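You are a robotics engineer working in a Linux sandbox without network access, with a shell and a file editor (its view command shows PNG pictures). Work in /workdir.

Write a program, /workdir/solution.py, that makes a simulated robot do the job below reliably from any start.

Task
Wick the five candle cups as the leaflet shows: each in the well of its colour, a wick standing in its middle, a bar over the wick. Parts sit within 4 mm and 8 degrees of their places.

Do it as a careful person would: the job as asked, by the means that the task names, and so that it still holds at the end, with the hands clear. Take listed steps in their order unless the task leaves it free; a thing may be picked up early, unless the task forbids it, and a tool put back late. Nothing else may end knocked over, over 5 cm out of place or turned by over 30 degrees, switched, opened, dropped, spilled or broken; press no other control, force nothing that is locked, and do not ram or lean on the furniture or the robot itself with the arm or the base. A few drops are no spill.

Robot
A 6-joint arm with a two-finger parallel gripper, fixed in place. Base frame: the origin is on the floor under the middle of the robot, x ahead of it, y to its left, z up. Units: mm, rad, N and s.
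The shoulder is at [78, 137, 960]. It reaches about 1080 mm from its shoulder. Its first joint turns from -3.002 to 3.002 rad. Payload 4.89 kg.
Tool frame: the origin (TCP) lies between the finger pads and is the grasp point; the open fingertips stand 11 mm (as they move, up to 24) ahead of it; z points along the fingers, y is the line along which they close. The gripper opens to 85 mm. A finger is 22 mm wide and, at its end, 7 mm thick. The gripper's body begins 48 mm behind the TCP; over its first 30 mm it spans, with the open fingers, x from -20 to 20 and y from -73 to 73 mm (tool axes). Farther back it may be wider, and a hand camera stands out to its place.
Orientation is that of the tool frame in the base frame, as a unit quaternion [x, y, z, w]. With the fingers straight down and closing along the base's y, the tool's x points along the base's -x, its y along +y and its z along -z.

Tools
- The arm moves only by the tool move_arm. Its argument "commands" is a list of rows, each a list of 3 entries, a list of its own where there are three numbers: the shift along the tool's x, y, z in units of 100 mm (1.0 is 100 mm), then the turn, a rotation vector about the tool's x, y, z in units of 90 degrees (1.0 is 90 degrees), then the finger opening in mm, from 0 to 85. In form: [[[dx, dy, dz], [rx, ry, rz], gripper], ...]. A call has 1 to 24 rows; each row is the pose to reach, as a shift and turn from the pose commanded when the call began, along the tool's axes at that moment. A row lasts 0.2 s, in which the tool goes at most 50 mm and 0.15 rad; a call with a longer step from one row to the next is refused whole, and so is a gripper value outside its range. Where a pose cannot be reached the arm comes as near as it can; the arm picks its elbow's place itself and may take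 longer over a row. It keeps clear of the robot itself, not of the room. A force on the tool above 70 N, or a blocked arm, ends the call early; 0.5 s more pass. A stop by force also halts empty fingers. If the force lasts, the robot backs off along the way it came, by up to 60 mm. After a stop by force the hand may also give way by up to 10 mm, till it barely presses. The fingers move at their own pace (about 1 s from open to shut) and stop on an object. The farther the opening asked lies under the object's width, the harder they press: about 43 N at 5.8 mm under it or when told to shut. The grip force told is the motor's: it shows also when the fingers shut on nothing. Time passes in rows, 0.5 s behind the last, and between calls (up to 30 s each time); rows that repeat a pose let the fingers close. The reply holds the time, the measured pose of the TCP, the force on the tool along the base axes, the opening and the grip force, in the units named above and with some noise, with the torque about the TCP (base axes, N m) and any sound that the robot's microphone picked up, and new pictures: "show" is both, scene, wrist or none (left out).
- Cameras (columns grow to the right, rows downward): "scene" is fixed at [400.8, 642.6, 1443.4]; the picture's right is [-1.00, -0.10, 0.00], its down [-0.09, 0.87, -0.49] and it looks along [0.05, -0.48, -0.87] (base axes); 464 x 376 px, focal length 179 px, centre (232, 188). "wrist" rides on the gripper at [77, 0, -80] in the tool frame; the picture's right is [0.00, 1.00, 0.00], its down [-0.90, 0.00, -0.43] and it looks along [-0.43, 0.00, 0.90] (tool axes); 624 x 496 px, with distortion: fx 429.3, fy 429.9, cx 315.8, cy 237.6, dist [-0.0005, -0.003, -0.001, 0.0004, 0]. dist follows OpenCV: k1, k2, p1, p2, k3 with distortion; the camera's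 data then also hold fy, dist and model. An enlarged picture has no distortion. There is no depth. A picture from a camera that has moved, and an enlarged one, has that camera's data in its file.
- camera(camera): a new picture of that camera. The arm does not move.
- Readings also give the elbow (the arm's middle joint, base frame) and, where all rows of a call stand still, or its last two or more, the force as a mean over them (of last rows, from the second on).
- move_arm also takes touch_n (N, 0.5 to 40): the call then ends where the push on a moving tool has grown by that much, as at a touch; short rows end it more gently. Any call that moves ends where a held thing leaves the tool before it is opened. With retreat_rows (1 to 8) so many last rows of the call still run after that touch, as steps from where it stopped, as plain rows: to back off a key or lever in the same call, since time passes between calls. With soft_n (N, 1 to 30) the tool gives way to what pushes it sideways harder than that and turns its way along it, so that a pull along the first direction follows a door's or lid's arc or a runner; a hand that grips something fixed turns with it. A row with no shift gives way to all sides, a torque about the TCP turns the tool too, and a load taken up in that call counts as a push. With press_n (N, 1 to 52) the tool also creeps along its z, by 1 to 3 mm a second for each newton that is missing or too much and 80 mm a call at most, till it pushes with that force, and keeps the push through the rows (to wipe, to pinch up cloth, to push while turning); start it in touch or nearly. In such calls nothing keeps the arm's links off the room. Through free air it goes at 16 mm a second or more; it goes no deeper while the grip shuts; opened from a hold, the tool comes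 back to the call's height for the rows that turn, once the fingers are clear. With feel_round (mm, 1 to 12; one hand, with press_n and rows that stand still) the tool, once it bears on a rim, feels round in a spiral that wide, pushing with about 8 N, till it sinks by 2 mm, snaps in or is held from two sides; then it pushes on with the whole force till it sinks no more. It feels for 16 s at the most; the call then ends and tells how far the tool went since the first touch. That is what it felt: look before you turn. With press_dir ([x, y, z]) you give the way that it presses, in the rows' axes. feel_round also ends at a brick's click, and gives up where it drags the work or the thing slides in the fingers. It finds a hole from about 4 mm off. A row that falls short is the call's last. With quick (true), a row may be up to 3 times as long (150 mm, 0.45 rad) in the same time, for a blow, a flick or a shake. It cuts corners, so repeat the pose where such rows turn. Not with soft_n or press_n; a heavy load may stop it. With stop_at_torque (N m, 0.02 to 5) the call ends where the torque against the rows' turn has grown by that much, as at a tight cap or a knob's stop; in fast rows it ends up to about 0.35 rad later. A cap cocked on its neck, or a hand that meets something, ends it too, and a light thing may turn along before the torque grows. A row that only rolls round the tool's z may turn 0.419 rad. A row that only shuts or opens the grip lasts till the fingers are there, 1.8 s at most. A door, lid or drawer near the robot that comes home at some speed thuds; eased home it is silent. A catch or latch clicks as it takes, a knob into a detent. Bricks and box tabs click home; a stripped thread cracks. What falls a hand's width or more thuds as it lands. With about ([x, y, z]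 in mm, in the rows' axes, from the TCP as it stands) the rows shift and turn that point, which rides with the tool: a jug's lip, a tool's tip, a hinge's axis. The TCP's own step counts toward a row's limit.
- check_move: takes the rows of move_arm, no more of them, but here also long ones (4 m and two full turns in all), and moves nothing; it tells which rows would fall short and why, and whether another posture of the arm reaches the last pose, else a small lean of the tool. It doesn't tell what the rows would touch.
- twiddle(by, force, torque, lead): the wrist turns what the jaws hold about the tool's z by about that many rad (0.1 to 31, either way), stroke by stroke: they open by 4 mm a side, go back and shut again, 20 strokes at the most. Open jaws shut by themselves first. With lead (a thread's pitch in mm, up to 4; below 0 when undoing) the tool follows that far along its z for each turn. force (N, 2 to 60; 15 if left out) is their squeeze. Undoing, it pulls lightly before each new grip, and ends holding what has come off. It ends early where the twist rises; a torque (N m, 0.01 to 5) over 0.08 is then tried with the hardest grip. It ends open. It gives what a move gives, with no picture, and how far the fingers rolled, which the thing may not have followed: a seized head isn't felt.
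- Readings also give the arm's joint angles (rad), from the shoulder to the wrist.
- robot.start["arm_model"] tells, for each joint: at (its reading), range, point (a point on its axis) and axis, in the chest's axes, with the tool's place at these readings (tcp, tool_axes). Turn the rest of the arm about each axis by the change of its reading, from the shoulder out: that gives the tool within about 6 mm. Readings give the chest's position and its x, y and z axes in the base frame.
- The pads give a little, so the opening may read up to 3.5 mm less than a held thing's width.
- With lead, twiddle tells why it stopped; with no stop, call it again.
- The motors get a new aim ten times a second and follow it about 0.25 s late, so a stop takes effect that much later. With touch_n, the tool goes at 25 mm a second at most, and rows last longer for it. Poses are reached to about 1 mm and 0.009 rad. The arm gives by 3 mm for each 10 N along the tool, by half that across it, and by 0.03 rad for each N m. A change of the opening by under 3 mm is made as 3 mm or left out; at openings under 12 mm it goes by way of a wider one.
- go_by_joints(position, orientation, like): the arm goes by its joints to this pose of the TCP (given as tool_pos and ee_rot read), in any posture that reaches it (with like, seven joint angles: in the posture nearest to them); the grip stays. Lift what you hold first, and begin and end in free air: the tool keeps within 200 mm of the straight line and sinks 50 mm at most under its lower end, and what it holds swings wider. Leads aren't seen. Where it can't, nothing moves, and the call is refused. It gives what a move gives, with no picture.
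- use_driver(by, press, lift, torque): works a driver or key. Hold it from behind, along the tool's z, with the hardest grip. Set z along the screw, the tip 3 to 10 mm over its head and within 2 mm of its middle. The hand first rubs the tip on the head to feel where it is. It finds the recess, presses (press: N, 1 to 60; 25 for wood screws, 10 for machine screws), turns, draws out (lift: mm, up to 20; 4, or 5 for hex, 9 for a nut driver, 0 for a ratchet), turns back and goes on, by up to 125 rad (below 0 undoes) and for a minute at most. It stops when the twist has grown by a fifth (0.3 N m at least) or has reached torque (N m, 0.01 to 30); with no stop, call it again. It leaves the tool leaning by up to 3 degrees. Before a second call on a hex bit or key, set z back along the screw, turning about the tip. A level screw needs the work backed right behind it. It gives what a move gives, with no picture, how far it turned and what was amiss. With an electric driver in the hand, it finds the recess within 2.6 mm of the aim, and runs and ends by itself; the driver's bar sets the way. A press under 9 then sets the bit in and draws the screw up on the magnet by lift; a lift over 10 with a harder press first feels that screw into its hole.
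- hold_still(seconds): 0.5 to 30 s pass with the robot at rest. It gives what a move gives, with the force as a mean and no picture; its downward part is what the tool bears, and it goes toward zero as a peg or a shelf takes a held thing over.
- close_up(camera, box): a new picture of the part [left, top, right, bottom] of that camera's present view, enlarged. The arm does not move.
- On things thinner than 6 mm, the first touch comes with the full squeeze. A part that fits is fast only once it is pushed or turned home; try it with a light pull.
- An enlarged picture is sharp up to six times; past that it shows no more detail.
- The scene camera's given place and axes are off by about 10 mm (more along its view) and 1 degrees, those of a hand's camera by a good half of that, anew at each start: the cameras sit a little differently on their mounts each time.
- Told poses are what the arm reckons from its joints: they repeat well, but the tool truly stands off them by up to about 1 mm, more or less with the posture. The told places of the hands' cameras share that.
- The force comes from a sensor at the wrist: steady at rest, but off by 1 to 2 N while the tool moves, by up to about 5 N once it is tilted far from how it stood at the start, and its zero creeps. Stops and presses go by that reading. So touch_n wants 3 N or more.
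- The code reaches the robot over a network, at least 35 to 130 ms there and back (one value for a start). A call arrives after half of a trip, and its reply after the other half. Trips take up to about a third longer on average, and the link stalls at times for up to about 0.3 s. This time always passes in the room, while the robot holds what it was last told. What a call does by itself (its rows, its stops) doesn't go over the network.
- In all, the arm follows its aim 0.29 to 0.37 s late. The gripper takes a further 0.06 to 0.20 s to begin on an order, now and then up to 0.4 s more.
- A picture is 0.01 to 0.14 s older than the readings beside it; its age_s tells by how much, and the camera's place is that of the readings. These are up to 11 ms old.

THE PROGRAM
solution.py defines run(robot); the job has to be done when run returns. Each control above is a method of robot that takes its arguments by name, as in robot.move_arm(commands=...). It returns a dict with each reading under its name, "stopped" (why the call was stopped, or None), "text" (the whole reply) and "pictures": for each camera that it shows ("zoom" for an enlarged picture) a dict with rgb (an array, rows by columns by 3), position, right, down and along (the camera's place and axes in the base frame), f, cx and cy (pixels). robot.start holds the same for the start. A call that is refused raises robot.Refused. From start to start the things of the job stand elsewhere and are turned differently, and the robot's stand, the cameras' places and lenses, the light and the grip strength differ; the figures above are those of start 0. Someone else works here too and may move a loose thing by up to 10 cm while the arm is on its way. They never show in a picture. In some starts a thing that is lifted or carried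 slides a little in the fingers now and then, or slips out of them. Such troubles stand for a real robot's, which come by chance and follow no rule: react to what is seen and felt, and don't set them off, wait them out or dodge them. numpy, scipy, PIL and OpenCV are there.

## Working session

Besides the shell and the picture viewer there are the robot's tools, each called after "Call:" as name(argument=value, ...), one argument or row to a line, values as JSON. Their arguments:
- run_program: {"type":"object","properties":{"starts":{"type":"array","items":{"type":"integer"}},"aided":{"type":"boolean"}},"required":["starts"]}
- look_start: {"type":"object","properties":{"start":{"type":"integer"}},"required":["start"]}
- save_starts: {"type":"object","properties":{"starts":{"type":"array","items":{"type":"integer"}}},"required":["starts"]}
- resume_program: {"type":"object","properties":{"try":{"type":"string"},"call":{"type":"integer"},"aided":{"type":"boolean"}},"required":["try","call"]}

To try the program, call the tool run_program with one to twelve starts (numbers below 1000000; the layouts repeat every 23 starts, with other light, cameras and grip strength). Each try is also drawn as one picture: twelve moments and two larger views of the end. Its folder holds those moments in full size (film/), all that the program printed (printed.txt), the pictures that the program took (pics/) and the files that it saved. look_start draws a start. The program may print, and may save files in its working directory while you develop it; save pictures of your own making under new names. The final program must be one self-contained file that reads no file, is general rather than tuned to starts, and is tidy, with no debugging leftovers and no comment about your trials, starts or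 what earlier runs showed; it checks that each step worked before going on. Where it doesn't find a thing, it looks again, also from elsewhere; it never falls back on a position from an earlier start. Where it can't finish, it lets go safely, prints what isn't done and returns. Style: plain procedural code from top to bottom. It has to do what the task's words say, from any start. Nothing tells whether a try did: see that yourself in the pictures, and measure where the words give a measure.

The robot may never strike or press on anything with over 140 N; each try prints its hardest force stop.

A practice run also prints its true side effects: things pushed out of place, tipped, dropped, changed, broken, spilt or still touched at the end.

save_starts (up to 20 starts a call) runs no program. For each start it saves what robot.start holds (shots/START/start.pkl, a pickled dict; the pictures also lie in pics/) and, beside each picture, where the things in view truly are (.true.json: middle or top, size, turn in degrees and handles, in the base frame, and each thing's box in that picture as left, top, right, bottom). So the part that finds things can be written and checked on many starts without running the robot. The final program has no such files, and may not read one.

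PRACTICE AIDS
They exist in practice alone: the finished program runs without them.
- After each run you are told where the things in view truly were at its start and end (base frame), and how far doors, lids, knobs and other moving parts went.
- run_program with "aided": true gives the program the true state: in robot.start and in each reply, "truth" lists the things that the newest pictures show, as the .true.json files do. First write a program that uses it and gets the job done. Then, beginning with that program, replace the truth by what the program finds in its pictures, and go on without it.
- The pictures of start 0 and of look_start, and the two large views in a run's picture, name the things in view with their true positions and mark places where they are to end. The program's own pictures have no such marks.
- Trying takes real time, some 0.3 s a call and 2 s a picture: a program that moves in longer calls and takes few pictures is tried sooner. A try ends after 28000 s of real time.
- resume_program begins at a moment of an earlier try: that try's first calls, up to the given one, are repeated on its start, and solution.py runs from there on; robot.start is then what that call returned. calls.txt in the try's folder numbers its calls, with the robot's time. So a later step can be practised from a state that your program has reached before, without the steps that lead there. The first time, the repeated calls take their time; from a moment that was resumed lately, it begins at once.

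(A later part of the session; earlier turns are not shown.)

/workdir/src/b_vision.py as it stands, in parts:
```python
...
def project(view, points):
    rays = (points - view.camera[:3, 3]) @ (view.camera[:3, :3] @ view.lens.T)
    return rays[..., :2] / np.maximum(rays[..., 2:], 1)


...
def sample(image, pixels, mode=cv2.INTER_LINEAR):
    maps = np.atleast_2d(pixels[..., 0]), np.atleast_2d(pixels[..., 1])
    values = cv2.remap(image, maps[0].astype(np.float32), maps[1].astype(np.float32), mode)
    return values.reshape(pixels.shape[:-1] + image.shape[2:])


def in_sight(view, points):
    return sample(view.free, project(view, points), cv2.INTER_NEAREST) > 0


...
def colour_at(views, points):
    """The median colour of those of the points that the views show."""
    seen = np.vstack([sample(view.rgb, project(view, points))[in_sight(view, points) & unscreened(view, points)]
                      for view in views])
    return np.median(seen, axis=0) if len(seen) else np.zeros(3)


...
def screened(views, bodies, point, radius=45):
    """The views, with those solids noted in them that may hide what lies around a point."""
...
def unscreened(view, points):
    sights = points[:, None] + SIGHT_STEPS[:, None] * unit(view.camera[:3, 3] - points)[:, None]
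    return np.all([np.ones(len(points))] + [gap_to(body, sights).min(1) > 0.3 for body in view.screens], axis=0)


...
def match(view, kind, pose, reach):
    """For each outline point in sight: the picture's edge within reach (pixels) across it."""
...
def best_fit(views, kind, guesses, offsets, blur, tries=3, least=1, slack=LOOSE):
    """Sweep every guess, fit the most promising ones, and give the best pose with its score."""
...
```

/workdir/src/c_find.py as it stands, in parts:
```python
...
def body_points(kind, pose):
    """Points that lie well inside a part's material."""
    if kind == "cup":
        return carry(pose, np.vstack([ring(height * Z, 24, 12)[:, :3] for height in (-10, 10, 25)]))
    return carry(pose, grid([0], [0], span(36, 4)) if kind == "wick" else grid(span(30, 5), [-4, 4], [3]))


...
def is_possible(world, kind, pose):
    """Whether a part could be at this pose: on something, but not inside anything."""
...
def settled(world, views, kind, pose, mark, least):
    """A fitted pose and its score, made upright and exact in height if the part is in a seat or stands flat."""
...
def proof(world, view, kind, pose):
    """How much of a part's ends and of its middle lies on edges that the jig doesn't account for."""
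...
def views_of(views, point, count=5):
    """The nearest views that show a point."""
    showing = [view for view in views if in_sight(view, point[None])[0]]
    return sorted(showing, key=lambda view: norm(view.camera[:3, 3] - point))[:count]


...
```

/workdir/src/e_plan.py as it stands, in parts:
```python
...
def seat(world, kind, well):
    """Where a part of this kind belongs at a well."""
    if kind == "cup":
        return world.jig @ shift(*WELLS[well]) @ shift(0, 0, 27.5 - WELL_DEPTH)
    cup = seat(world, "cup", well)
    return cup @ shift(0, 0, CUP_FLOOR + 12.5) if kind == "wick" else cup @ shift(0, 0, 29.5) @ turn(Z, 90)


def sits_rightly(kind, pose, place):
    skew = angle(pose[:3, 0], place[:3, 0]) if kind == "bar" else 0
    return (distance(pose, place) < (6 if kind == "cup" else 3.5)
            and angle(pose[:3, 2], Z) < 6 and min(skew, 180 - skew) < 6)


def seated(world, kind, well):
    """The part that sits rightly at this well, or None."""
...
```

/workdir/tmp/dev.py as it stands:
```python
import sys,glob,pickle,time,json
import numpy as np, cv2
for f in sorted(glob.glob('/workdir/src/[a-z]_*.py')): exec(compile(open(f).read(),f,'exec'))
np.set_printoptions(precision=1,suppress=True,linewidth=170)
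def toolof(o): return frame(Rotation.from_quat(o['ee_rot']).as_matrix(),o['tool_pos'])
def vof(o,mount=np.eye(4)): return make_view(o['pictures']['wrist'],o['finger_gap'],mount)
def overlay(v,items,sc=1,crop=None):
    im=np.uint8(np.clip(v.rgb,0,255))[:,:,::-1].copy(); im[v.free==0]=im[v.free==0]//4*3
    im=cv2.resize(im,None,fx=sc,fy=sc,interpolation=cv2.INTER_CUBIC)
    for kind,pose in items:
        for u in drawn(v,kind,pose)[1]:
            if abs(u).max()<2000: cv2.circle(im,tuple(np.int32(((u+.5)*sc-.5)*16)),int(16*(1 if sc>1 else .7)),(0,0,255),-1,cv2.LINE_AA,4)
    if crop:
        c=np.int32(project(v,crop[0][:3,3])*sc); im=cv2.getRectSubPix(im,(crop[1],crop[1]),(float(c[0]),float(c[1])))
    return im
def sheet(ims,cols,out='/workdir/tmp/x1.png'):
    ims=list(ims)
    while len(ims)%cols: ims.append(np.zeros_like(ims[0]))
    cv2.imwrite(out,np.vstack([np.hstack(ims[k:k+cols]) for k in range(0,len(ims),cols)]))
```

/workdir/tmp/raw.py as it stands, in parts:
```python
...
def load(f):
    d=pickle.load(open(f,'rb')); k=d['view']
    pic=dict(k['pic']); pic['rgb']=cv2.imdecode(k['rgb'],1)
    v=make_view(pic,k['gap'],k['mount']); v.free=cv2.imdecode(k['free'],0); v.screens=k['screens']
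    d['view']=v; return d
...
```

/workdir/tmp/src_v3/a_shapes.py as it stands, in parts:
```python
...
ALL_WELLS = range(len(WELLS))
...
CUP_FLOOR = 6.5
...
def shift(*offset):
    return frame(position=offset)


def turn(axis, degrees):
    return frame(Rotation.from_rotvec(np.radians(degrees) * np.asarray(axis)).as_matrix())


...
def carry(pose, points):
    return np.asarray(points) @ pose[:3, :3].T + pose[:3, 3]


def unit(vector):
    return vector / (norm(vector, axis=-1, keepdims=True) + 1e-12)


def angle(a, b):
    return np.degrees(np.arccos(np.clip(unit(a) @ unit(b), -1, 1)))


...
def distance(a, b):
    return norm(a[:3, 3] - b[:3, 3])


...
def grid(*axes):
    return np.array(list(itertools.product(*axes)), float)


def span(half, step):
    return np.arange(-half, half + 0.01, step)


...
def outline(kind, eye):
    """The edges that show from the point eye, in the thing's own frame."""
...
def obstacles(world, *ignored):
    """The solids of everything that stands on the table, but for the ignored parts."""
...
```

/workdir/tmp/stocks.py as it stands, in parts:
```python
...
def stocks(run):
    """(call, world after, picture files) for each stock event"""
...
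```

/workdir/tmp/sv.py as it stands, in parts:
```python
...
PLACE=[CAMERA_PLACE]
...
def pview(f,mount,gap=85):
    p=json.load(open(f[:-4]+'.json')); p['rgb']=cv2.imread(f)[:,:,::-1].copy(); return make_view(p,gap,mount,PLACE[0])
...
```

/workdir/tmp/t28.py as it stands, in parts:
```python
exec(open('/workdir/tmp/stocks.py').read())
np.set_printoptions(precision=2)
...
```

```bash
cd /workdir && grep -v ' stock \|in cup\|   well\|parts:' runs/015_start42/log.txt | cut -c1-170 | tail -16; echo; grep -v ' stock \|   well\|parts:' runs/015_start46/log.txt | cut -c1-170 | sed -n '/pick bar/,$p' | head -120; grep 'arrival' runs/015*/log.txt
```

```text
  96   263s     hold wick mark 0.84 d [-0.  -0.2  0. ] rot [-0.  -0.4  0. ] 
  96   263s     target cup mark 0.63 d [ 0.5 -0.6  0. ] rot [ 0. -0.  0.] 
  98   268s   put missed 1.6 off [0.1 0.2] force [-0.4, 0.5, 0.9] stopped in row 4: the force on the tool 
  99   269s   slid off [ 0.2 -0.2  0. ] force [-0.2, -1.1, 0.6] None
 101   273s     left wick mark 0.84 d [ 1.1  0.8 -0. ] rot [-0. -0.  0.] 
 101   273s pick wick [270.6 393.9 748.2] tilt 97 -> well 4 None cost 62 grip 3/21 lean 38
 103   284s     pick wick mark 0.67 d [ 0.5 -0.6 -0. ] rot [0.9 0.  0. ] 
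 105   288s   grip missed 0.0 gap 3.2 force 27 None
 107   297s     hold wick mark 0.74 d [-2.2 -3.5  9.3] rot [0.1 6.  0. ] 
 107   297s TROUBLE [183.4 481.  838. ] no way to set down the wick
 111   306s JIG [104.7 684.  773.6] 0.0
 111   306s TROUBLE [325.7 467.8 994.5] no way to set down the wick
 115   318s TROUBLE [459.3 418.1 994.3] no way to set down the wick
 119   327s TROUBLE [576.6 337.7 994.8] no way to set down the wick
 123   337s TROUBLE [672.2 232.4 994. ] no way to set down the wick
 131   365s END undone [('wick', 4), ('bar', 0), ('bar', 1), ('bar', 2), ('bar', 3), ('bar', 4)] cpu 46 MB 322

 109   306s pick bar [654.4 671.7 761.2] tilt 11 -> well 0 0 cost 4 grip 16/34 lean 11
 110   311s   arrival off 2.3 0.3
 110   311s     pick bar mark 0.66 d [ 0.5 -1.2  0.1] rot [-11.7  -0.6  -0.1] 
 110   311s pick bar [654.9 670.5 761.2] tilt 0 -> well 0 0 cost 7 grip 16/34 lean 15
 112   319s     pick bar mark 0.78 d [-1.2 -0.2 -0. ] rot [2.  1.5 0.2] 
 114   323s   grip missed -0.2 gap 16.0 force 30 None
 115   329s   arrival off 2.2 0.2
 115   329s     hold bar mark 0.71 d [ 0.   0.2 -1.3] rot [ 0.5 -2.5 -0.6] 
 115   329s     target cup mark 0.73 d [ 0.3 -0.2  0. ] rot [0. 0. 0.] 
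 115   329s      in cup: standing 0.79 leaning 0.86 tilt 4
 115   329s     target wick mark 0.79 d [ 0.1 -0.1  0. ] rot [-0. -0. -0.] 
 117   333s   put missed -0.5 off [-0.3  0.7] force [-1.1, 0.2, 0.5] stopped in row 3: the force on the tool 
 119   337s     left bar mark 0.84 d [0.2 0.3 0.4] rot [-7.2 -0.7  1.3] 
 119   337s      in cup: standing 0.00 leaning 0.60 tilt 6
 120   339s     left bar mark 0.70 d [-0.7  0.4  0. ] rot [-0.   0.   0.1] 
 120   339s      in cup: standing 0.00 leaning 0.60 tilt 6
 120   339s      in cup: standing 0.00 leaning 0.50 tilt 10
 120   339s pick bar [653.  581.3 762.1] tilt 2 -> well 1 1 cost 3 grip 16/34 lean 2
 121   345s     pick bar mark 0.74 d [ 0.4 -0.2  0. ] rot [-2.2 -0.   0.1] 
 123   349s   grip missed -0.5 gap 16.0 force 30 None
 125   356s     hold bar mark 0.71 d [ 0.1  0.  -0.4] rot [-1.3  0.1 -0.3] 
 125   356s     target cup mark 0.74 d [0.6 0.7 0. ] rot [ 0.  0. -0.] 
 125   356s      in cup: standing 0.77 leaning 0.80 tilt 2
 125   356s     target wick mark 0.77 d [-0.2 -0.2  0. ] rot [-0.  0. -0.] 
 127   360s   put missed 0.1 off [-0.2  0.3] force [-0.7, 0.3, 0.6] stopped in row 3: the force on the tool 
 129   364s     left bar mark 0.62 d [0.4 0.6 0. ] rot [-0.   0.   0.1] 
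 129   364s      in cup: standing 0.73 leaning 0.79 tilt 2
 129   364s pick bar [638.2 711.5 753.3] tilt 17 -> well 2 None cost 45 grip 16/25 lean 2
 130   374s     pick bar mark 0.82 d [-0.1 -2.3  1. ] rot [-13.2  -0.2  -0. ] 
 130   374s pick bar [638.1 709.2 754.3] tilt 4 -> well 2 2 cost 24 grip 16/25 lean 15
 131   378s     pick bar mark 0.78 d [ 0.1 -0.1 -0. ] rot [-4.5  0.1  0.2] 
 133   381s   grip missed -0.1 gap 16.0 force 30 None
 134   386s     hold bar mark 0.69 d [-0.  -0.1 -0. ] rot [-0.1 -0.4  0.1] 
 134   386s     target cup mark 0.74 d [ 0.2  0.2 -0. ] rot [0. 0. 0.] 
 134   386s      in cup: standing 0.89 leaning 0.84 tilt 3
 134   386s     target wick mark 0.89 d [ 0.1 -0.  -0. ] rot [-0. -0.  0.] 
 136   391s   put missed 0.7 off [0.5 0.1] force [-0.7, 0.8, 0.4] stopped in row 3: the force on the tool 
 138   394s     left bar mark 0.72 d [0.8 0.1 0. ] rot [-0. -0. -0.] 
 138   394s      in cup: standing 0.00 leaning 0.34 tilt 8
 139   396s     left bar mark 0.71 d [0.6 0.1 0. ] rot [ 0.  0. -0.] 
 139   396s      in cup: standing 0.00 leaning 0.34 tilt 8
 139   396s      in cup: standing 0.00 leaning 0.39 tilt 8
 143   406s INSPECT 2
 146   420s pick bar [754.  570.4 761.8] tilt 1 -> well 3 3 cost 6 grip 16/34 lean 14
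 148   431s     pick bar mark 0.64 d [ 0.4 -0.2  0.1] rot [-2.9 -0.1 -0. ] 
 150   435s   grip missed 0.3 gap 16.0 force 30 None
 152   442s     hold bar mark 0.71 d [ 0.  -0.3  0.4] rot [0.4 1.1 0.1] 
 152   442s     target cup mark 0.67 d [-0.2  1.   0. ] rot [ 0.  0. -0.] 
 152   442s      in cup: standing 0.73 leaning 0.71 tilt 2
 152   442s     target wick mark 0.73 d [0.1 1.2 0. ] rot [-0. -0.  0.] 
 154   446s   put missed 1.2 off [-0.2 -0.4] force [0.6, 0.6, 1.4] stopped in row 3: the force on the tool 
 156   450s     left bar mark 0.76 d [-0.9  1.3  0. ] rot [ 0. -0. -0.] 
 156   450s      in cup: standing 0.51 leaning 0.56 tilt 11
 156   450s pick bar [763.1 714.6 752.5] tilt 5 -> well 4 4 cost 22 grip 16/34 lean 31
 157   454s     pick bar mark 0.79 d [ 0.1  0.8 -0.1] rot [2.1 0.7 0.3] 
 159   458s   grip missed 0.6 gap 16.0 force 23 None
 160   462s     hold bar mark 0.70 d [ 0.  -0.2  0.3] rot [0.9 0.5 0.3] 
 160   462s     target cup mark 0.57 d [-0.1 -0.2  0. ] rot [-0.  0. -0.] 
 160   462s      in cup: standing 0.75 leaning 0.77 tilt 1
 160   462s     target wick mark 0.75 d [-0.1  0.8  0. ] rot [-0.  0.  0.] 
 162   466s   put missed 1.0 off [0.7 0.2] force [0.7, 0.4, 1.0] stopped in row 3: the force on the tool 
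 164   470s     left bar mark 0.88 d [0.7 0.9 0. ] rot [-0.   0.   0.2] 
 164   470s      in cup: standing 0.62 leaning 0.57 tilt 2
 168   481s pick bar [404.8 692.3 819. ] tilt 0 -> well None None cost 7 grip 66/84 lean 0
 169   489s     pick bar mark 0.80 d [ 0.2 -0.1 -0. ] rot [0.  0.  0.1] 
 171   494s   grip missed 0.3 gap 65.9 force 22 None
 172   499s     hold bar mark 0.80 d [-0.1  0.1  0.1] rot [0.3 0.1 0. ] 
 195   561s INSPECT 0
 198   576s INSPECT 1
 201   588s INSPECT 2
 204   602s INSPECT 3
 207   615s INSPECT 4
 224   670s INSPECT 0
 227   684s INSPECT 1
 230   697s INSPECT 2
 233   710s INSPECT 3
 236   724s INSPECT 4
 256   785s INSPECT 0
 259   800s INSPECT 1
 262   814s INSPECT 2
 265   828s INSPECT 3
 268   842s INSPECT 4
 286   901s CAP
runs/015_start42/log.txt:  17    79s   arrival off 3.7 0.2
runs/015_start42/log.txt:  38   127s   arrival off 2.5 0.4
runs/015_start42/log.txt:  41   135s   arrival off 2.3 0.2
runs/015_start42/log.txt:  69   202s   arrival off 3.0 0.1
runs/015_start46/log.txt:  17    80s   arrival off 2.7 0.4
runs/015_start46/log.txt:  73   221s   arrival off 2.1 0.2
runs/015_start46/log.txt:  91   264s   arrival off 2.1 0.4
runs/015_start46/log.txt: 110   311s   arrival off 2.3 0.3
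runs/015_start46/log.txt: 115   329s   arrival off 2.2 0.2
runs/015_start47/log.txt:  36   121s   arrival off 2.2 0.2
runs/015_start47/log.txt:  70   200s   arrival off 2.1 0.3
runs/015_start47/log.txt: 110   293s   arrival off 2.5 0.4
runs/015_start47/log.txt: 118   313s   arrival off 2.7 0.0
runs/015_start53/log.txt:  70   207s   arrival off 2.8 0.4
runs/015_start53/log.txt:  79   229s   arrival off 2.2 0.4
runs/015_start53/log.txt: 125   347s   arrival off 2.2 0.2
runs/015_start55/log.txt:  57   180s   arrival off 2.1 0.2
runs/015_start55/log.txt:  66   204s   arrival off 2.0 0.1
runs/015_start55/log.txt: 115   325s   arrival off 2.8 0.3
runs/015_start55/log.txt: 137   382s   arrival off 2.1 0.3
runs/015_start58/log.txt:  49   151s   arrival off 2.0 0.1
runs/015_start58/log.txt:  64   190s   arrival off 2.5 0.2
runs/015_start58/log.txt:  79   225s   arrival off 2.5 0.4
runs/015_start58/log.txt:  88   246s   arrival off 2.2 0.2
runs/015_start63/log.txt:  73   213s   arrival off 2.1 0.3
runs/015_start63/log.txt: 128   343s   arrival off 2.9 0.2
runs/015_start63/log.txt: 151   406s   arrival off 3.1 0.3
runs/015_start63/log.txt: 174   461s   arrival off 2.3 0.3
runs/015_start63/log.txt: 177   469s   arrival off 2.1 0.5
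runs/015_start65/log.txt:  17    78s   arrival off 4.7 0.1
runs/015_start65/log.txt:  64   190s   arrival off 2.7 0.5
runs/015_start65/log.txt:  70   203s   arrival off 2.1 0.3
runs/015_start65/log.txt:  73   212s   arrival off 2.2 0.2
runs/015_start65/log.txt: 157   425s   arrival off 2.0 0.2
runs/015_start66/log.txt: 120   328s   arrival off 26.7 0.1
runs/015_start66/log.txt: 142   387s   arrival off 2.3 0.2
runs/015_start68/log.txt:  16    77s   arrival off 2.6 0.3
runs/015_start68/log.txt:  19    85s   arrival off 2.3 0.4
runs/015_start68/log.txt:  48   153s   arrival off 2.1 0.1
runs/015_start68/log.txt:  68   204s   arrival off 2.4 0.2
```

```bash
cd /workdir && ls runs/015_start46/*stock.jpg | tr '\n' ' '; grep 'stock wick\|parts:' runs/015_start46/log.txt | sed -n '8,40p' | cut -c1-60,100-330; cat tmp/raw.py; python - <<'E'
import cv2,numpy as np
a=cv2.imread('runs/015_start46/d0146_stock.jpg'); b=cv2.imread('runs/015_start46/d0204_stock.jpg')
c=np.hstack([cv2.imread('runs/015_start46/'+f) for f in ('d0134_target_wick.jpg','d0138_left_bar.jpg','d0139_left_bar.jpg')])
cv2.imwrite('tmp/x1.png',np.vstack([c,a,b]))
E
```

```text
runs/015_start46/d0016_stock.jpg runs/015_start46/d0060_stock.jpg runs/015_start46/d0109_stock.jpg runs/015_start46/d0143_stock.jpg runs/015_start46/d0146_stock.jpg runs/015_start46/d0168_stock.jpg runs/015_start46/d0178_stock.jpg runs/015_start46/d0195_stock.jpg runs/015_start46/d0198_stock.jpg runs/015_start46/d0201_stock.jpg runs/015_start46/d0204_stock.jpg runs/015_start46/d0207_stock.jpg runs/015_start46/d0210_stock.jpg runs/015_start46/d0224_stock.jpg runs/015_start46/d0227_stock.jpg runs/015_start46/d0230_stock.jpg runs/015_start46/d0233_stock.jpg runs/015_start46/d0236_stock.jpg runs/015_start46/d0239_stock.jpg runs/015_start46/d0256_stock.jpg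 runs/015_start46/d0259_stock.jpg runs/015_start46/d0262_stock.jpg runs/015_start46/d0265_stock.jpg runs/015_start46/d0268_stock.jpg runs/015_start46/d0271_stock.jpg runs/015_start46/d0275_stock.jpg  195   561s parts: c0(260,691,789 t0 0.76) c1(332,691,789 t092,789 t0 0.76) c4(547,691,789 t0 0.74) w(259,692,808 t0 0.72) w(332,693,808 t0 0.75) w(475,693,808 t0 0.77) w(548,692,808 t0 0.72) b(259,692,818 t0 0.63) b(332,692,818 t0 0.76) b(475,693,818 t0 0.70) b(548,692,818 t0 0.61) b(404,5
 198   576s parts: c0(260,691,789 t0 0.74) c1(332,691,789 t092,789 t0 0.76) c4(547,691,789 t0 0.74) w(259,692,808 t0 0.72) w(332,693,808 t0 0.75) w(475,693,808 t0 0.77) w(548,692,808 t0 0.72) b(259,692,818 t0 0.77) b(332,692,818 t0 0.76) b(475,693,818 t0 0.70) b(548,692,818 t0 0.61) b(404,5
 201   588s parts: c0(260,691,789 t0 0.74) c1(332,692,789 t092,789 t0 0.76) c4(547,691,789 t0 0.74) w(259,692,808 t0 0.72) w(332,693,808 t0 0.75) w(475,693,808 t0 0.77) w(548,692,808 t0 0.72) b(259,692,818 t0 0.77) b(332,692,818 t0 0.74) b(475,693,818 t0 0.70) b(548,692,818 t0 0.61) b(404,5
 204   602s parts: c0(260,691,789 t0 0.74) c1(332,692,789 t092,789 t0 0.76) c4(547,691,789 t0 0.74) w(259,692,808 t0 0.72) w(332,693,808 t0 0.75) w(475,693,808 t0 0.77) w(548,692,808 t0 0.72) b(259,692,818 t0 0.77) b(332,692,818 t0 0.74) b(475,693,818 t0 0.70) b(548,692,818 t0 0.61) b(404,5
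 207   615s parts: c0(260,691,789 t0 0.74) c1(332,692,789 t092,789 t0 0.70) c4(547,691,789 t0 0.74) w(259,692,808 t0 0.72) w(332,693,808 t0 0.75) w(475,693,808 t0 0.77) w(548,692,808 t0 0.72) b(259,692,818 t0 0.77) b(332,692,818 t0 0.74) b(475,692,818 t0 0.75) b(548,692,818 t0 0.61) b(404,5
 210   628s parts: c0(260,691,789 t0 0.74) c1(332,692,789 t092,789 t0 0.70) c4(547,691,789 t0 0.80) w(259,692,808 t0 0.72) w(332,693,808 t0 0.75) w(475,693,808 t0 0.77) w(548,692,808 t0 0.72) b(259,692,818 t0 0.77) b(332,692,818 t0 0.74) b(475,692,818 t0 0.75) b(548,692,818 t0 0.72) b(404,5
 224   670s parts: c0(260,691,789 t0 0.74) c1(332,692,789 t092,789 t0 0.70) c4(547,691,789 t0 0.80) w(259,692,808 t0 0.72) w(332,693,808 t0 0.75) w(475,693,808 t0 0.77) w(548,692,808 t0 0.72) b(259,692,818 t0 0.77) b(332,692,818 t0 0.74) b(475,692,818 t0 0.75) b(548,692,818 t0 0.72) b(403,5
 227   684s parts: c0(260,691,789 t0 0.75) c1(332,692,789 t092,789 t0 0.70) c4(547,691,789 t0 0.80) w(259,692,808 t0 0.72) w(332,693,808 t0 0.75) w(475,693,808 t0 0.77) w(548,692,808 t0 0.72) b(259,692,818 t0 0.78) b(332,692,818 t0 0.74) b(475,692,818 t0 0.75) b(548,692,818 t0 0.72) b(403,5
 230   697s parts: c0(260,691,789 t0 0.75) c1(332,692,789 t092,789 t0 0.70) c4(547,691,789 t0 0.80) w(259,692,808 t0 0.72) w(332,693,808 t0 0.75) w(475,693,808 t0 0.77) w(548,692,808 t0 0.72) b(259,692,818 t0 0.78) b(332,692,818 t0 0.71) b(475,692,818 t0 0.75) b(548,692,818 t0 0.72) b(403,5
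 233   710s parts: c0(260,691,789 t0 0.75) c1(332,692,789 t092,789 t0 0.70) c4(547,691,789 t0 0.80) w(259,692,808 t0 0.72) w(332,693,808 t0 0.75) w(475,693,808 t0 0.77) w(548,692,808 t0 0.72) b(259,692,818 t0 0.78) b(332,692,818 t0 0.71) b(475,692,818 t0 0.75) b(548,692,818 t0 0.72) b(403,5
 236   724s parts: c0(260,691,789 t0 0.75) c1(332,692,789 t092,789 t0 0.72) c4(547,691,789 t0 0.80) w(259,692,808 t0 0.72) w(332,693,808 t0 0.75) w(475,693,808 t0 0.77) w(548,692,808 t0 0.72) b(259,692,818 t0 0.78) b(332,692,818 t0 0.71) b(475,692,818 t0 0.77) b(548,692,818 t0 0.72) b(403,5
 239   738s parts: c0(260,691,789 t0 0.75) c1(332,692,789 t092,789 t0 0.72) c4(547,691,789 t0 0.81) w(259,692,808 t0 0.72) w(332,693,808 t0 0.75) w(475,693,808 t0 0.77) w(548,692,808 t0 0.72) b(259,692,818 t0 0.78) b(332,692,818 t0 0.71) b(475,692,818 t0 0.77) b(548,692,818 t0 0.73) b(403,5
 256   785s parts: c0(260,691,789 t0 0.75) c1(332,692,789 t092,789 t0 0.72) c4(547,691,789 t0 0.81) w(259,692,808 t0 0.72) w(332,693,808 t0 0.75) w(475,693,808 t0 0.77) w(548,692,808 t0 0.72) b(259,692,818 t0 0.78) b(332,692,818 t0 0.71) b(475,692,818 t0 0.77) b(548,692,818 t0 0.73) b(404,5
 259   800s parts: c0(260,691,789 t0 0.73) c1(332,692,789 t092,789 t0 0.72) c4(547,691,789 t0 0.81) w(259,692,808 t0 0.72) w(332,693,808 t0 0.75) w(475,693,808 t0 0.77) w(548,692,808 t0 0.72) b(259,692,818 t0 0.80) b(332,692,818 t0 0.71) b(475,692,818 t0 0.77) b(548,692,818 t0 0.73) b(404,5
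 262   814s parts: c0(260,691,789 t0 0.73) c1(332,692,789 t092,789 t0 0.72) c4(547,691,789 t0 0.81) w(259,692,808 t0 0.72) w(332,693,808 t0 0.75) w(475,693,808 t0 0.77) w(548,692,808 t0 0.72) b(259,692,818 t0 0.80) b(332,692,818 t0 0.73) b(475,692,818 t0 0.77) b(548,692,818 t0 0.73) b(404,5
 265   828s parts: c0(260,691,789 t0 0.73) c1(332,692,789 t092,789 t0 0.72) c4(547,691,789 t0 0.81) w(259,692,808 t0 0.72) w(332,693,808 t0 0.75) w(475,693,808 t0 0.77) w(548,692,808 t0 0.72) b(259,692,818 t0 0.80) b(332,692,818 t0 0.73) b(475,692,818 t0 0.77) b(548,692,818 t0 0.73) b(404,5
 268   842s parts: c0(260,691,789 t0 0.73) c1(332,692,789 t092,789 t0 0.70) c4(547,691,789 t0 0.81) w(259,692,808 t0 0.72) w(332,693,808 t0 0.75) w(475,693,808 t0 0.77) w(548,692,808 t0 0.72) b(259,692,818 t0 0.80) b(332,692,818 t0 0.73) b(475,692,818 t0 0.75) b(548,692,818 t0 0.73) b(404,5
 271   856s parts: c0(260,691,789 t0 0.73) c1(332,692,789 t092,789 t0 0.70) c4(547,691,789 t0 0.80) w(259,692,808 t0 0.72) w(332,693,808 t0 0.75) w(475,693,808 t0 0.77) w(548,692,808 t0 0.72) b(259,692,818 t0 0.80) b(332,692,818 t0 0.73) b(475,692,818 t0 0.75) b(548,692,818 t0 0.71) b(404,5
 275   869s parts: c0(260,691,789 t0 0.73) c1(332,692,789 t092,789 t0 0.70) c4(547,691,789 t0 0.80) w(259,692,808 t0 0.72) w(332,693,808 t0 0.75) w(475,693,808 t0 0.77) w(548,692,808 t0 0.72) b(259,692,818 t0 0.80) b(332,692,818 t0 0.73) b(475,692,818 t0 0.75) b(548,692,818 t0 0.71) b(404,4
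import sys; exec(open('/workdir/tmp/dev.py').read())
def load(f):
    d=pickle.load(open(f,'rb')); k=d['view']
    pic=dict(k['pic']); pic['rgb']=cv2.imdecode(k['rgb'],1)
    v=make_view(pic,k['gap'],k['mount']); v.free=cv2.imdecode(k['free'],0); v.screens=k['screens']
    d['view']=v; return d
if __name__=='__main__' and len(sys.argv)>2 and sys.argv[1].isdigit():
    fs=[f for p in sys.argv[2:] for f in sorted(glob.glob(p))]
    ims=[]
    for f in fs:
        d=load(f); im=np.uint8(np.clip(d['view'].rgb,0,255))[:,:,::-1].copy()
        ims.append(cv2.putText(im,f[5:-4],(5,15),0,.5,(0,255,255),1))
    sheet(ims,int(sys.argv[1]))
```

View /workdir/tmp/x1.png

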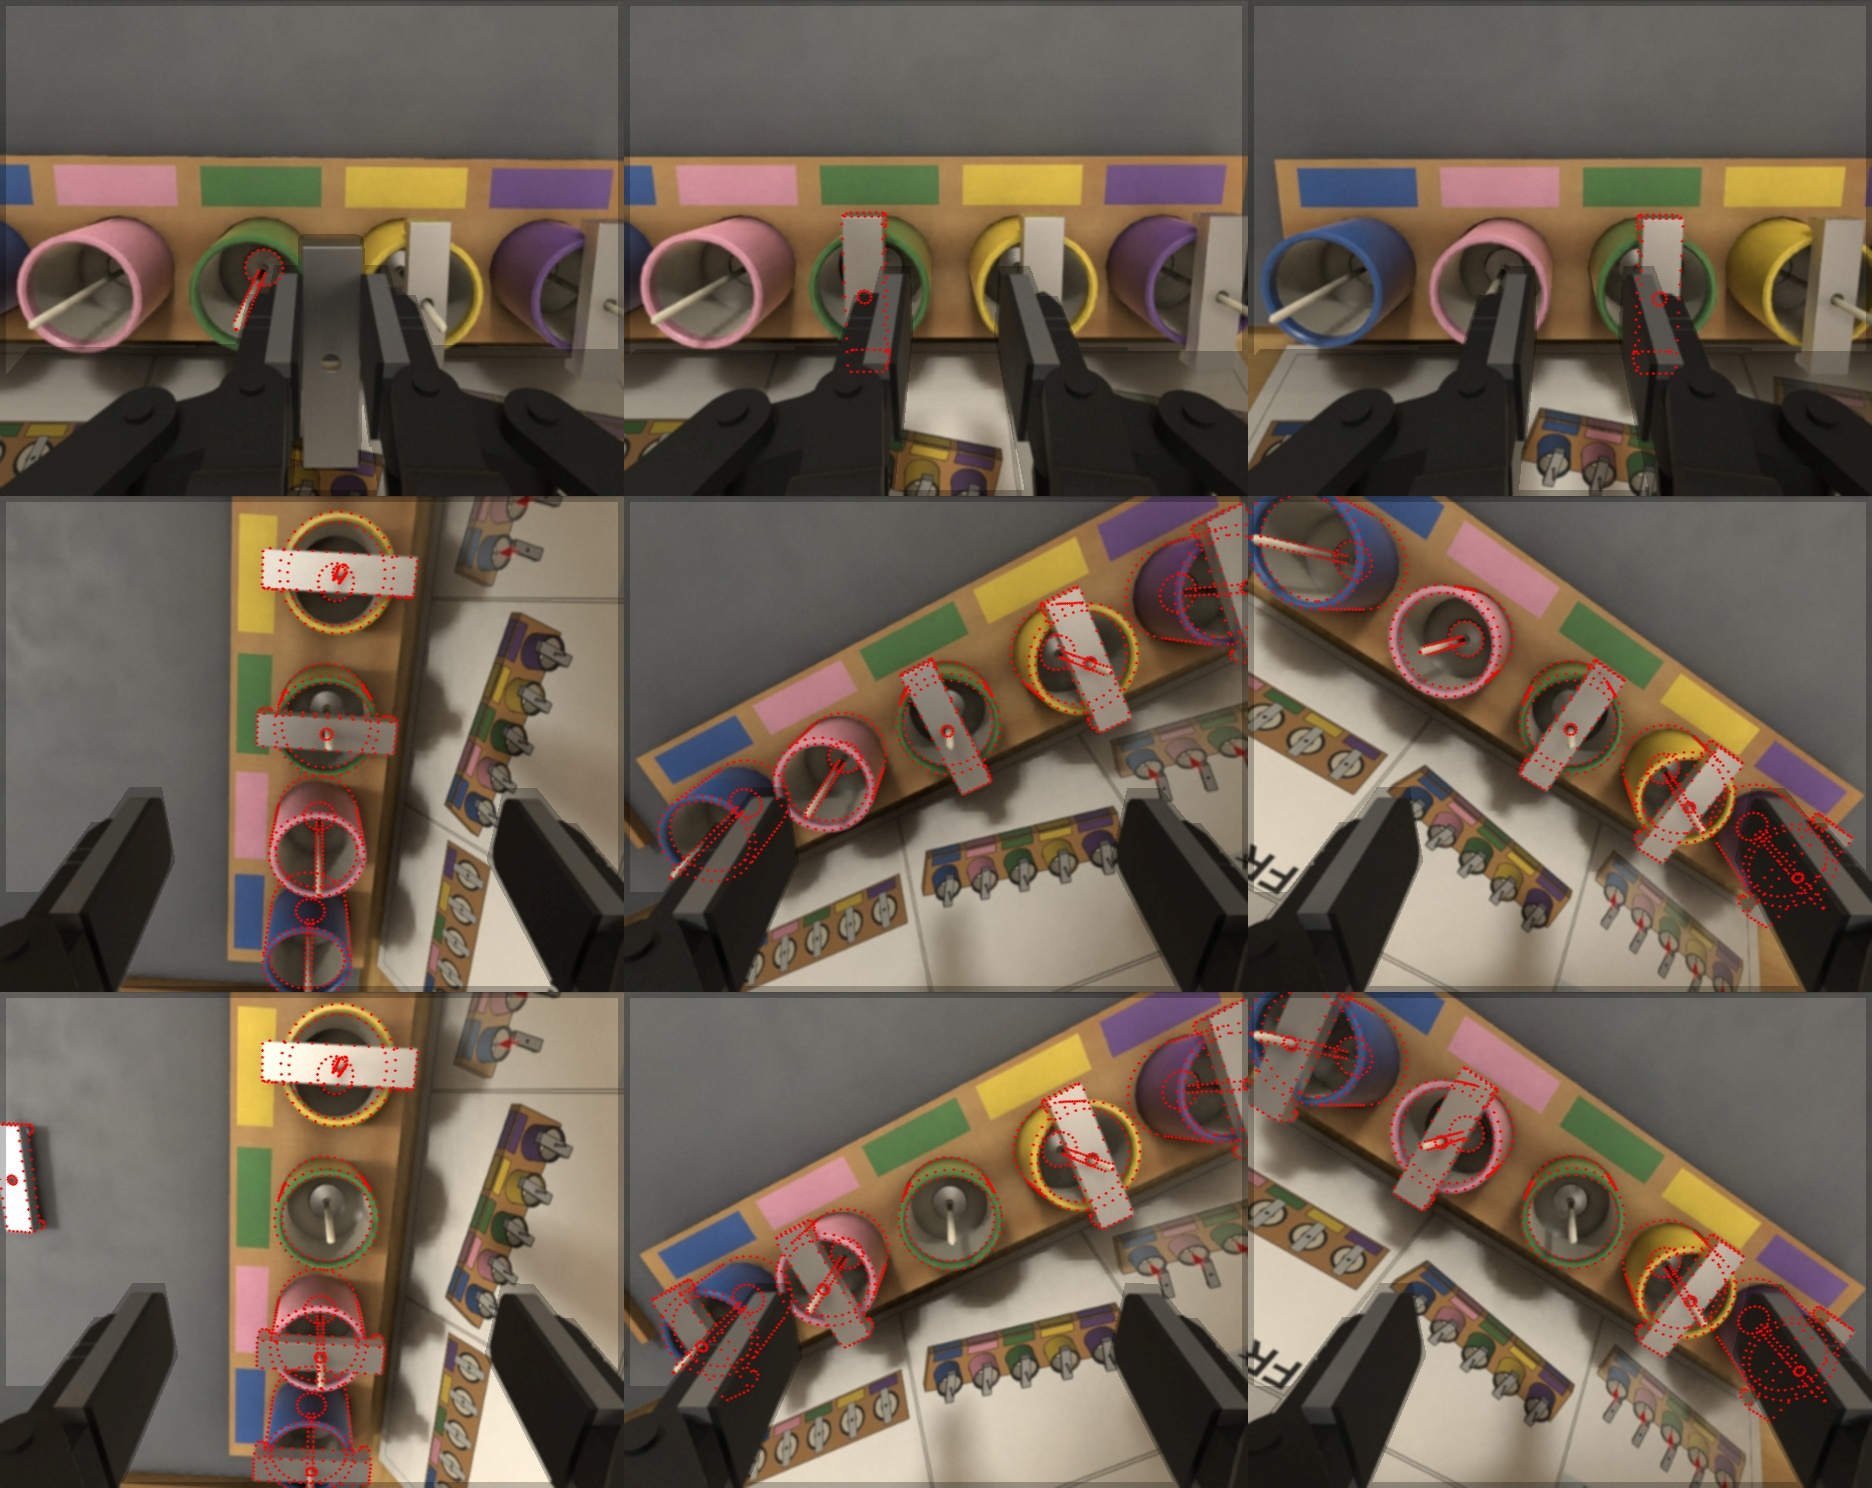

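```bash
cd /workdir && cat tmp/stocks.py tmp/sv.py; ls runs/015_start46/pics | grep png | tr '\n' ' ' | cut -c1-600
```

```text
exec(open('/workdir/tmp/sv.py').read())
def stocks(run):
    """(call, world after, picture files) for each stock event"""
    fs=pics(run); pos=[np.array(json.load(open(f[:-4]+'.json'))['position']) for f in fs]
    at=0
    for s in sorted(glob.glob(run+'/s0*.pkl')):
        w=Record(**pickle.load(open(s,'rb'))); call=int(s[-8:-4])
        im=cv2.imread(run+'/d%04d_stock.jpg'%call)
        n=sum(im[r:r+496,c:c+624].mean()>3 for r in range(0,im.shape[0],496) for c in range(0,im.shape[1],624))
        eye=carry(w.tool,CAMERA_PLACE)
        ks=[k for k in range(at,len(fs)) if norm(pos[k]-eye)<0.3]
        if not ks: continue
        k=ks[0]; at=k+1
        yield call,w,fs[k-n+1:k+1]
exec(open('/workdir/tmp/dev.py').read())
def log(*a,**k): pass
PLACE=[CAMERA_PLACE]
def pics(run): return sorted(glob.glob(run+'/pics/*_wrist.png'))[1:]
def pview(f,mount,gap=85):
    p=json.load(open(f[:-4]+'.json')); p['rgb']=cv2.imread(f)[:,:,::-1].copy(); return make_view(p,gap,mount,PLACE[0])
def first_world(run):
    s=sorted(glob.glob(run+'/s0*.pkl'))[0]; return Record(**pickle.load(open(s,'rb'))), int(s[-8:-4])
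def survey(run,n=12):
    w,call=first_world(run); return w,[pview(f,w.mount) for f in pics(run)[:n]]
000_scene.png 000_wrist.png 001_wrist.png 002_wrist.png 004_wrist.png 005_wrist.png 007_wrist.png 008_wrist.png 009_wrist.png 011_wrist.png 012_wrist.png 014_wrist.png 015_wrist.png 017_wrist.png 018_wrist.png 020_wrist.png 021_wrist.png 022_wrist.png 024_wrist.png 028_wrist.png 034_wrist.png 035_wrist.png 039_wrist.png 044_wrist.png 046_wrist.png 050_wrist.png 055_wrist.png 056_wrist.png 060_wrist.png 065_wrist.png 066_wrist.png 070_wrist.png 075_wrist.png 076_wrist.png 078_wrist.png 079_wrist.png 080_wrist.png 081_wrist.png 085_wrist.png 091_wrist.png 092_wrist.png 096_wrist.png 102_wrist.pn
```

```bash
cd /workdir && cat > tmp/t33.py <<'E'
exec(open('/workdir/tmp/stocks.py').read())
def dbg_stock(*a): pass
for call,w,fs in stocks('runs/015_start46'):
    if call not in (146,178,204,233): continue
    vs=[pview(f,w.mount) for f in fs]
    place=seat(w,'wick',2); near=screened(views_of(vs,place[:3,3]),obstacles(w),place[:3,3])
    cup=seated(w,'cup',2); foot=cup.pose@shift(0,0,CUP_FLOOR-27.5)
    g=[foot @ shift(0, 0, 40)] + [foot @ turn(Z, yaw) @ turn(Y, tilt) @ shift(0, 0, 40 + tilt / 6) for yaw in range(0, 360, 30) for tilt in (8, 18, 28)]
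    if len(near)<2: print(call,'few'); continue
    pose,mark=best_fit(near,'wick',g,grid(span(10,2),span(10,2),[0]),1.2,tries=8,least=2)
    print(call,len(near),pose[:3,3]-place[:3,3],'tilt %.0f mark %.2f'%(angle(pose[:3,2],Z),mark))
    pose,mark=settled(w,near,'wick',pose,mark,2)
    print('   ',pose[:3,3]-place[:3,3],'tilt %.0f mark %.2f'%(angle(pose[:3,2],Z),mark),colour_at(near,body_points('wick',pose)),[round(proof(w,v,'wick',pose),2) for v in near],is_possible(w,'wick',pose))
E
python tmp/t33.py
```

```text
146 3 [-0.7  0.8 -0.7] tilt 2 mark 0.73
    [ 0.2  1.1 -0. ] tilt 0 mark 0.73 [173.  161.  132.5] [np.float64(0.0), np.float64(0.0), np.float64(0.0)] True
178 3 [-0.3 -0.   1.3] tilt 1 mark 0.68
    [0.1 1.6 0. ] tilt 0 mark 0.67 [120. 114.  93.] [np.float64(0.0), np.float64(0.0), np.float64(0.0)] True
204 3 [-0.  1. -0.] tilt 0 mark 0.82
    [-0.  1.  0.] tilt 0 mark 0.82 [131. 123. 101.] [np.float64(0.0), np.float64(0.0), np.float64(0.0)] True
233 3 [0.3 0.8 0.3] tilt 0 mark 0.85
    [0.3 0.9 0. ] tilt 0 mark 0.84 [125. 116.  95.] [np.float64(0.0), np.float64(0.0), np.float64(0.0)] True
```

```bash
cd /workdir && cat > tmp/t34.py <<'E'
exec(open('/workdir/tmp/stocks.py').read())
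cv2.setNumThreads(1)
res=[]
for run in sys.argv[2:]:
  for call,w,fs in stocks(run):
    if len(fs)>4 or (call>240): continue
    PLACE[0]=w.camera_place
    vs=[pview(f,w.mount) for f in fs]
    if w.held: continue
    for well in ALL_WELLS:
        cup=seated(w,'cup',well)
        if not cup: continue
        wick=seated(w,'wick',well); has=bool(wick) or ('start46' in run and well==2 and call>100); bar=bool(seated(w,'bar',well))
        place=seat(w,'wick',well); row=[]
        for skip in (0,1):
            near=screened(views_of(vs,place[:3,3]),obstacles(w,wick)[skip:],place[:3,3])
            if len(near)<2: break
            foot=cup.pose@shift(0,0,CUP_FLOOR-27.5)
            g=[foot @ shift(0, 0, 40)] + [foot @ turn(Z, yaw) @ turn(Y, tilt) @ shift(0, 0, 40 + tilt / 6) for yaw in range(0, 360, 30) for tilt in (8, 18, 28)]
            pose,mark=best_fit(near,'wick',g,grid(span(10,2),span(10,2),[0]),1.2,tries=8,least=2)
            pose,mark=settled(w,near,'wick',pose,mark,2)
            c=colour_at(near,body_points('wick',pose)); pr=sorted(proof(w,v,'wick',pose) for v in near)
            row+=[mark,np.mean(pr[-2:]),c.min()/max(c.max(),1),sits_rightly('wick',pose,place),c.mean()]
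        if row: res.append((run,call,well,has,bar,*row))
pickle.dump(res,open(sys.argv[1],'wb'))
E
(timeout 550 python tmp/t34.py tmp/r1.pkl runs/015_start{46,42,65,53} &  timeout 550 python tmp/t34.py tmp/r2.pkl runs/013_start{36,45,63,8} ; wait)
python - <<'E'
import pickle,numpy as np
r=pickle.load(open('/workdir/tmp/r1.pkl','rb'))+pickle.load(open('/workdir/tmp/r2.pkl','rb'))
np.set_printoptions(precision=2,suppress=True,linewidth=170)
for has,bar in ((0,0),(1,0),(1,1)):
    a=np.array([x[5:] for x in r if x[3]==has and x[4]==bar],float)
    print(has,bar,len(a),'mark proof pale right bright | same with the tab'); print(np.percentile(a,[0,5,25,50,75,95,100],axis=0))
E
```

```text
0 0 33 mark proof pale right bright | same with the tab
[[  0.05   0.     0.33   0.    61.17   0.05   0.     0.33   0.    61.17]
 [  0.3    0.     0.33   0.    72.47   0.28   0.01   0.34   0.    70.2 ]
 [  0.46   0.     0.53   0.    85.83   0.44   0.04   0.53   0.    85.83]
 [  0.51   0.04   0.61   0.   106.33   0.53   0.07   0.61   0.   106.33]
 [  0.66   0.07   0.7    0.   154.     0.61   0.09   0.7    0.   155.67]
 [  0.73   0.14   0.78   0.   180.9    0.7    0.15   0.77   0.   181.27]
 [  0.79   0.22   0.9    0.   203.67   0.74   0.23   0.89   0.   205.33]]
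1 0 56 mark proof pale right bright | same with the tab
[[  0.     0.     0.62   0.    53.     0.     0.     0.62   0.    53.67]
 [  0.54   0.     0.69   0.75  68.46   0.53   0.     0.69   0.75  68.42]
 [  0.71   0.     0.76   1.    93.92   0.69   0.23   0.76   1.    93.58]
 [  0.77   0.     0.78   1.   109.5    0.71   0.43   0.78   1.   109.33]
 [  0.81   0.     0.83   1.   118.67   0.75   0.56   0.82   1.   118.42]
 [  0.84   0.     0.87   1.   127.88   0.78   0.75   0.87   1.   127.12]
 [  0.87   0.08   0.9    1.   134.67   0.87   0.77   0.9    1.   135.33]]
1 1 62 mark proof pale right bright | same with the tab
[[  0.37   0.     0.3    0.    36.5    0.35   0.     0.37   0.    44.67]
 [  0.43   0.     0.63   0.    65.04   0.45   0.05   0.69   0.05  69.28]
 [  0.65   0.     0.75   1.   102.58   0.63   0.19   0.76   1.   104.42]
 [  0.71   0.     0.78   1.   134.83   0.68   0.24   0.77   1.   133.58]
 [  0.74   0.     0.8    1.   149.54   0.73   0.33   0.8    1.   150.25]
 [  0.79   0.     0.86   1.   158.76   0.77   0.37   0.86   1.   159.44]
 [  0.8    0.06   0.89   1.   165.     0.81   0.39   0.89   1.   165.  ]]
```

```bash
cd /workdir && python - <<'E'
s=open('tmp/t34.py').read()
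s=s.replace("for skip in (0,1):","for skip in (0,):").replace("pr=sorted(proof(w,v,'wick',pose) for v in near)","pr=sorted(rodproof(w,v,pose) for v in near); rg=sorted(ridge(w,v,pose) for v in near)").replace("place),c.mean()]","place),np.mean(rg[-2:]),len(fs),min(distance(v.camera,pose) for v in near)]")
s=s.replace("res=[]","""res=[]
def rodproof(world,view,pose):
    found=match(view,'wick',pose,3)
    if not found: return 0
    whole=outline('wick', carry(inv(pose), view.camera[:3, 3]))[:, :3]
    return found.support[carry(inv(pose), found.points)[:,2]>-36].sum()/max((whole[:,2]>-36).sum(),12)
def ridge(world,view,pose):
    points=carry(pose,grid([0],[0],span(34,4)))
    side=3.6*unit(np.cross(pose[:3,2],view.camera[:3,3]-pose[:3,3]))
    light=[np.float32(sample(view.rgb,project(view,points+k*side))).min(1) for k in (0,1,-1)]
    return np.mean((light[0]>1.12*np.maximum(light[1],light[2])+2)&in_sight(view,points)&unscreened(view,points))
""")
open('tmp/t34.py','w').write(s)
E
(timeout 550 python tmp/t34.py tmp/r1.pkl runs/015_start{46,42,65,53,58,66,47} &  timeout 550 python tmp/t34.py tmp/r2.pkl runs/013_start{36,45,63,8,27,52,60} ; wait)
cat > tmp/t35.py <<'E'
import pickle,numpy as np
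r=pickle.load(open('/workdir/tmp/r1.pkl','rb'))+pickle.load(open('/workdir/tmp/r2.pkl','rb'))
np.set_printoptions(precision=2,suppress=True,linewidth=170)
for has,bar in ((0,0),(1,0),(1,1)):
    a=np.array([x[5:] for x in r if x[3]==has and x[4]==bar],float)
    print(has,bar,len(a),'mark rodproof pale right ridge n dist'); print(np.percentile(a,[0,5,25,50,75,95,100],axis=0))
for x in r:
    if x[3] and x[-1]<235 and (x[-3]<0.4 or x[6]<.45): print(x[0][5:],*x[1:5],np.array(x[5:],float))
E
python tmp/t35.py | head -60
```

```text
0 0 65 mark rodproof pale right ridge n dist
[[  0.05   0.03   0.31   0.     0.     3.   268.36]
 [  0.34   0.17   0.33   0.     0.     3.   272.86]
 [  0.46   0.24   0.53   0.     0.08   4.   278.02]
 [  0.52   0.29   0.61   0.     0.14   4.   285.07]
 [  0.63   0.33   0.7    0.     0.25   4.   290.49]
 [  0.71   0.38   0.8    0.     0.39   4.   386.01]
 [  0.79   0.38   0.9    0.     0.44   4.   401.73]]
1 0 99 mark rodproof pale right ridge n dist
[[  0.     0.19   0.62   0.     0.06   3.   214.19]
 [  0.5    0.26   0.69   0.     0.22   3.   220.77]
 [  0.72   0.65   0.75   1.     0.51   3.   284.1 ]
 [  0.78   0.77   0.78   1.     0.67   4.   290.98]
 [  0.81   0.8    0.81   1.     0.72   4.   299.47]
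 [  0.84   0.88   0.85   1.     0.72   4.   394.46]
 [  0.87   0.91   0.9    1.     0.75   4.   421.86]]
1 1 93 mark rodproof pale right ridge n dist
[[  0.     0.     0.3    0.     0.     3.   213.99]
 [  0.45   0.23   0.46   0.     0.03   3.   214.85]
 [  0.65   0.34   0.74   1.     0.14   3.   244.  ]
 [  0.7    0.39   0.77   1.     0.25   4.   285.64]
 [  0.74   0.42   0.8    1.     0.28   4.   292.44]
 [  0.79   0.48   0.86   1.     0.36   4.   299.09]
 [  0.81   0.52   0.89   1.     0.39   4.   420.56]]
015_start46 146 1 True True [  0.79   0.43   0.77   1.     0.03   3.   214.15]
015_start46 146 2 True True [  0.73   0.34   0.77   1.     0.28   3.   220.41]
015_start46 198 0 True True [  0.69   0.29   0.78   1.     0.25   3.   220.55]
015_start46 198 1 True True [  0.6    0.38   0.75   1.     0.28   3.   219.48]
015_start46 201 0 True True [  0.74   0.42   0.77   1.     0.06   3.   215.04]
015_start46 201 1 True True [  0.66   0.28   0.77   1.     0.25   3.   220.87]
015_start46 204 1 True True [  0.79   0.42   0.76   1.     0.03   3.   213.99]
015_start46 204 3 True True [  0.61   0.42   0.75   1.     0.39   3.   222.04]
015_start46 207 3 True True [  0.73   0.32   0.78   1.     0.28   3.   220.17]
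015_start46 207 4 True True [  0.65   0.42   0.75   1.     0.36   3.   222.94]
015_start46 210 3 True True [  0.73   0.39   0.77   1.     0.14   3.   214.49]
015_start46 210 4 True True [  0.71   0.35   0.73   1.     0.28   3.   220.7 ]
015_start46 227 0 True True [  0.74   0.31   0.78   1.     0.19   3.   219.37]
015_start46 227 1 True True [  0.63   0.32   0.3    0.     0.36   3.   219.35]
015_start46 230 0 True True [  0.78   0.45   0.77   1.     0.03   3.   214.57]
015_start46 230 1 True True [  0.76   0.33   0.77   1.     0.19   3.   220.29]
015_start46 233 1 True True [  0.71   0.4    0.75   1.     0.03   3.   214.4 ]
015_start46 233 3 True True [  0.68   0.41   0.76   1.     0.33   3.   222.04]
015_start46 236 3 True True [  0.79   0.34   0.79   1.     0.28   3.   219.97]
015_start46 236 4 True True [  0.7    0.39   0.76   1.     0.33   3.   221.77]
015_start46 239 3 True True [  0.8    0.44   0.77   1.     0.14   3.   215.17]
015_start46 239 4 True True [  0.73   0.36   0.74   1.     0.25   3.   220.61]
```

```bash
cd /workdir && grep -v ' stock \|in cup\|   well' runs/015_start66/log.txt | cut -c1-170 | grep -B7 -A7 'falls short'; echo; grep -v ' stock \|in cup\|   well' runs/015_start68/log.txt | cut -c1-170 | grep -B1 -A3 'no way'; ls runs/015_start68/s*.pkl | tr '\n' ' '
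```

```text
 108   294s   grip missed -0.6 gap 3.1 force 28 None
 110   304s     hold wick mark 0.63 d [ 0.  -0.2  0. ] rot [ 0.3 -0.5 -0. ] 
 116   318s parts: b(656,570,763 t0 0.68) b(686,607,761 t10 0.74) b(796,684,761 t8 0.71) b(719,690,755 t4 0.66) b(756,571,763 t4 0.63) c0(261,692,791 t0 0.76) c1(334,692,
 116   318s pick wick [495.9 500.5 790.7] tilt 0 -> well 4 4 cost 1 grip 3/21 lean 0
 117   321s     pick wick mark 0.86 d [ 0.  -0.1  0. ] rot [ 0.  0. -0.] 
 119   324s   grip missed -0.0 gap 3.1 force 28 None
 120   328s   arrival off 26.7 0.1
 120   328s TROUBLE [553.5 701.1 950.7] the arm falls short
 124   337s parts: b(656,571,764 t10 0.82) b(686,607,762 t11 0.67) b(796,684,761 t8 0.71) b(719,690,755 t4 0.66) b(756,571,764 t10 0.70) c0(261,692,791 t0 0.76) c1(334,69
 124   337s INSPECT 4
 127   347s parts: b(656,571,764 t10 0.82) b(686,607,762 t11 0.67) b(796,684,761 t8 0.71) b(719,690,755 t4 0.66) b(756,571,764 t10 0.70) c0(261,692,791 t0 0.76) c1(334,69
 128   351s     hold wick mark 0.82 d [-0.  -0.1 -0. ] rot [ 0.1  0.3 -0. ] 
 128   351s     target cup mark 0.74 d [-1.  -0.2  0. ] rot [ 0. -0. -0.] 
 130   356s   put missed 1.8 off [-0.1 -0.5] force [-0.2, 0.6, 0.5] stopped in row 4: the force on the tool 
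 131   357s   slid off [ 0.5  0.2 -0.1] force [-0.8, -0.3, -0.1] None

 129   352s     left bar mark 0.65 d [ 1.   0.6 -0. ] rot [ 0. -0. -0.] 
 129   352s TROUBLE [286.8 740.3 897.8] no way to hold a bar
 133   368s parts: b(740,614,762 t1 0.63) b(740,663,762 t1 0.64) b(679,745,756 t90 0.61) c0(247,739,789 t0 0.76) c1(319,739,789 t0 0.81) c2(391,737,789 t0 0.76) c3(463,73
 133   368s pick bar [740.5 663.9 762.5] tilt 1 -> well 2 2 cost 16 grip 16/34 lean 25
 134   373s     pick bar mark 0.64 d [0.1 0.3 0.1] rot [2.2 0.6 0.7] 
runs/015_start68/s0015.pkl runs/015_start68/s0052.pkl runs/015_start68/s0064.pkl runs/015_start68/s0113.pkl runs/015_start68/s0133.pkl runs/015_start68/s0162.pkl runs/015_start68/s0174.pkl 
```

```bash
cd /workdir && sed -n '118,122p' runs/015_start66/calls.txt && cat > solution.py <<'E'
import time
def run(robot):
    print(robot.start['text'][:1500])
    print(robot.hold_still(seconds=1)['text'][:600])
    print(robot.check_move(commands=[[[0,0,0.27],[0,0,0],0]])['text'])
    print(robot.move_arm(commands=[[[0,0,0.1],[0,0,0],0]])['text'][:600])
E
```

```text
118 322.9 s move_arm
119 324.4 s move_arm
120 327.7 s move_arm
121 328.6 s move_arm
122 331.5 s move_arm
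```

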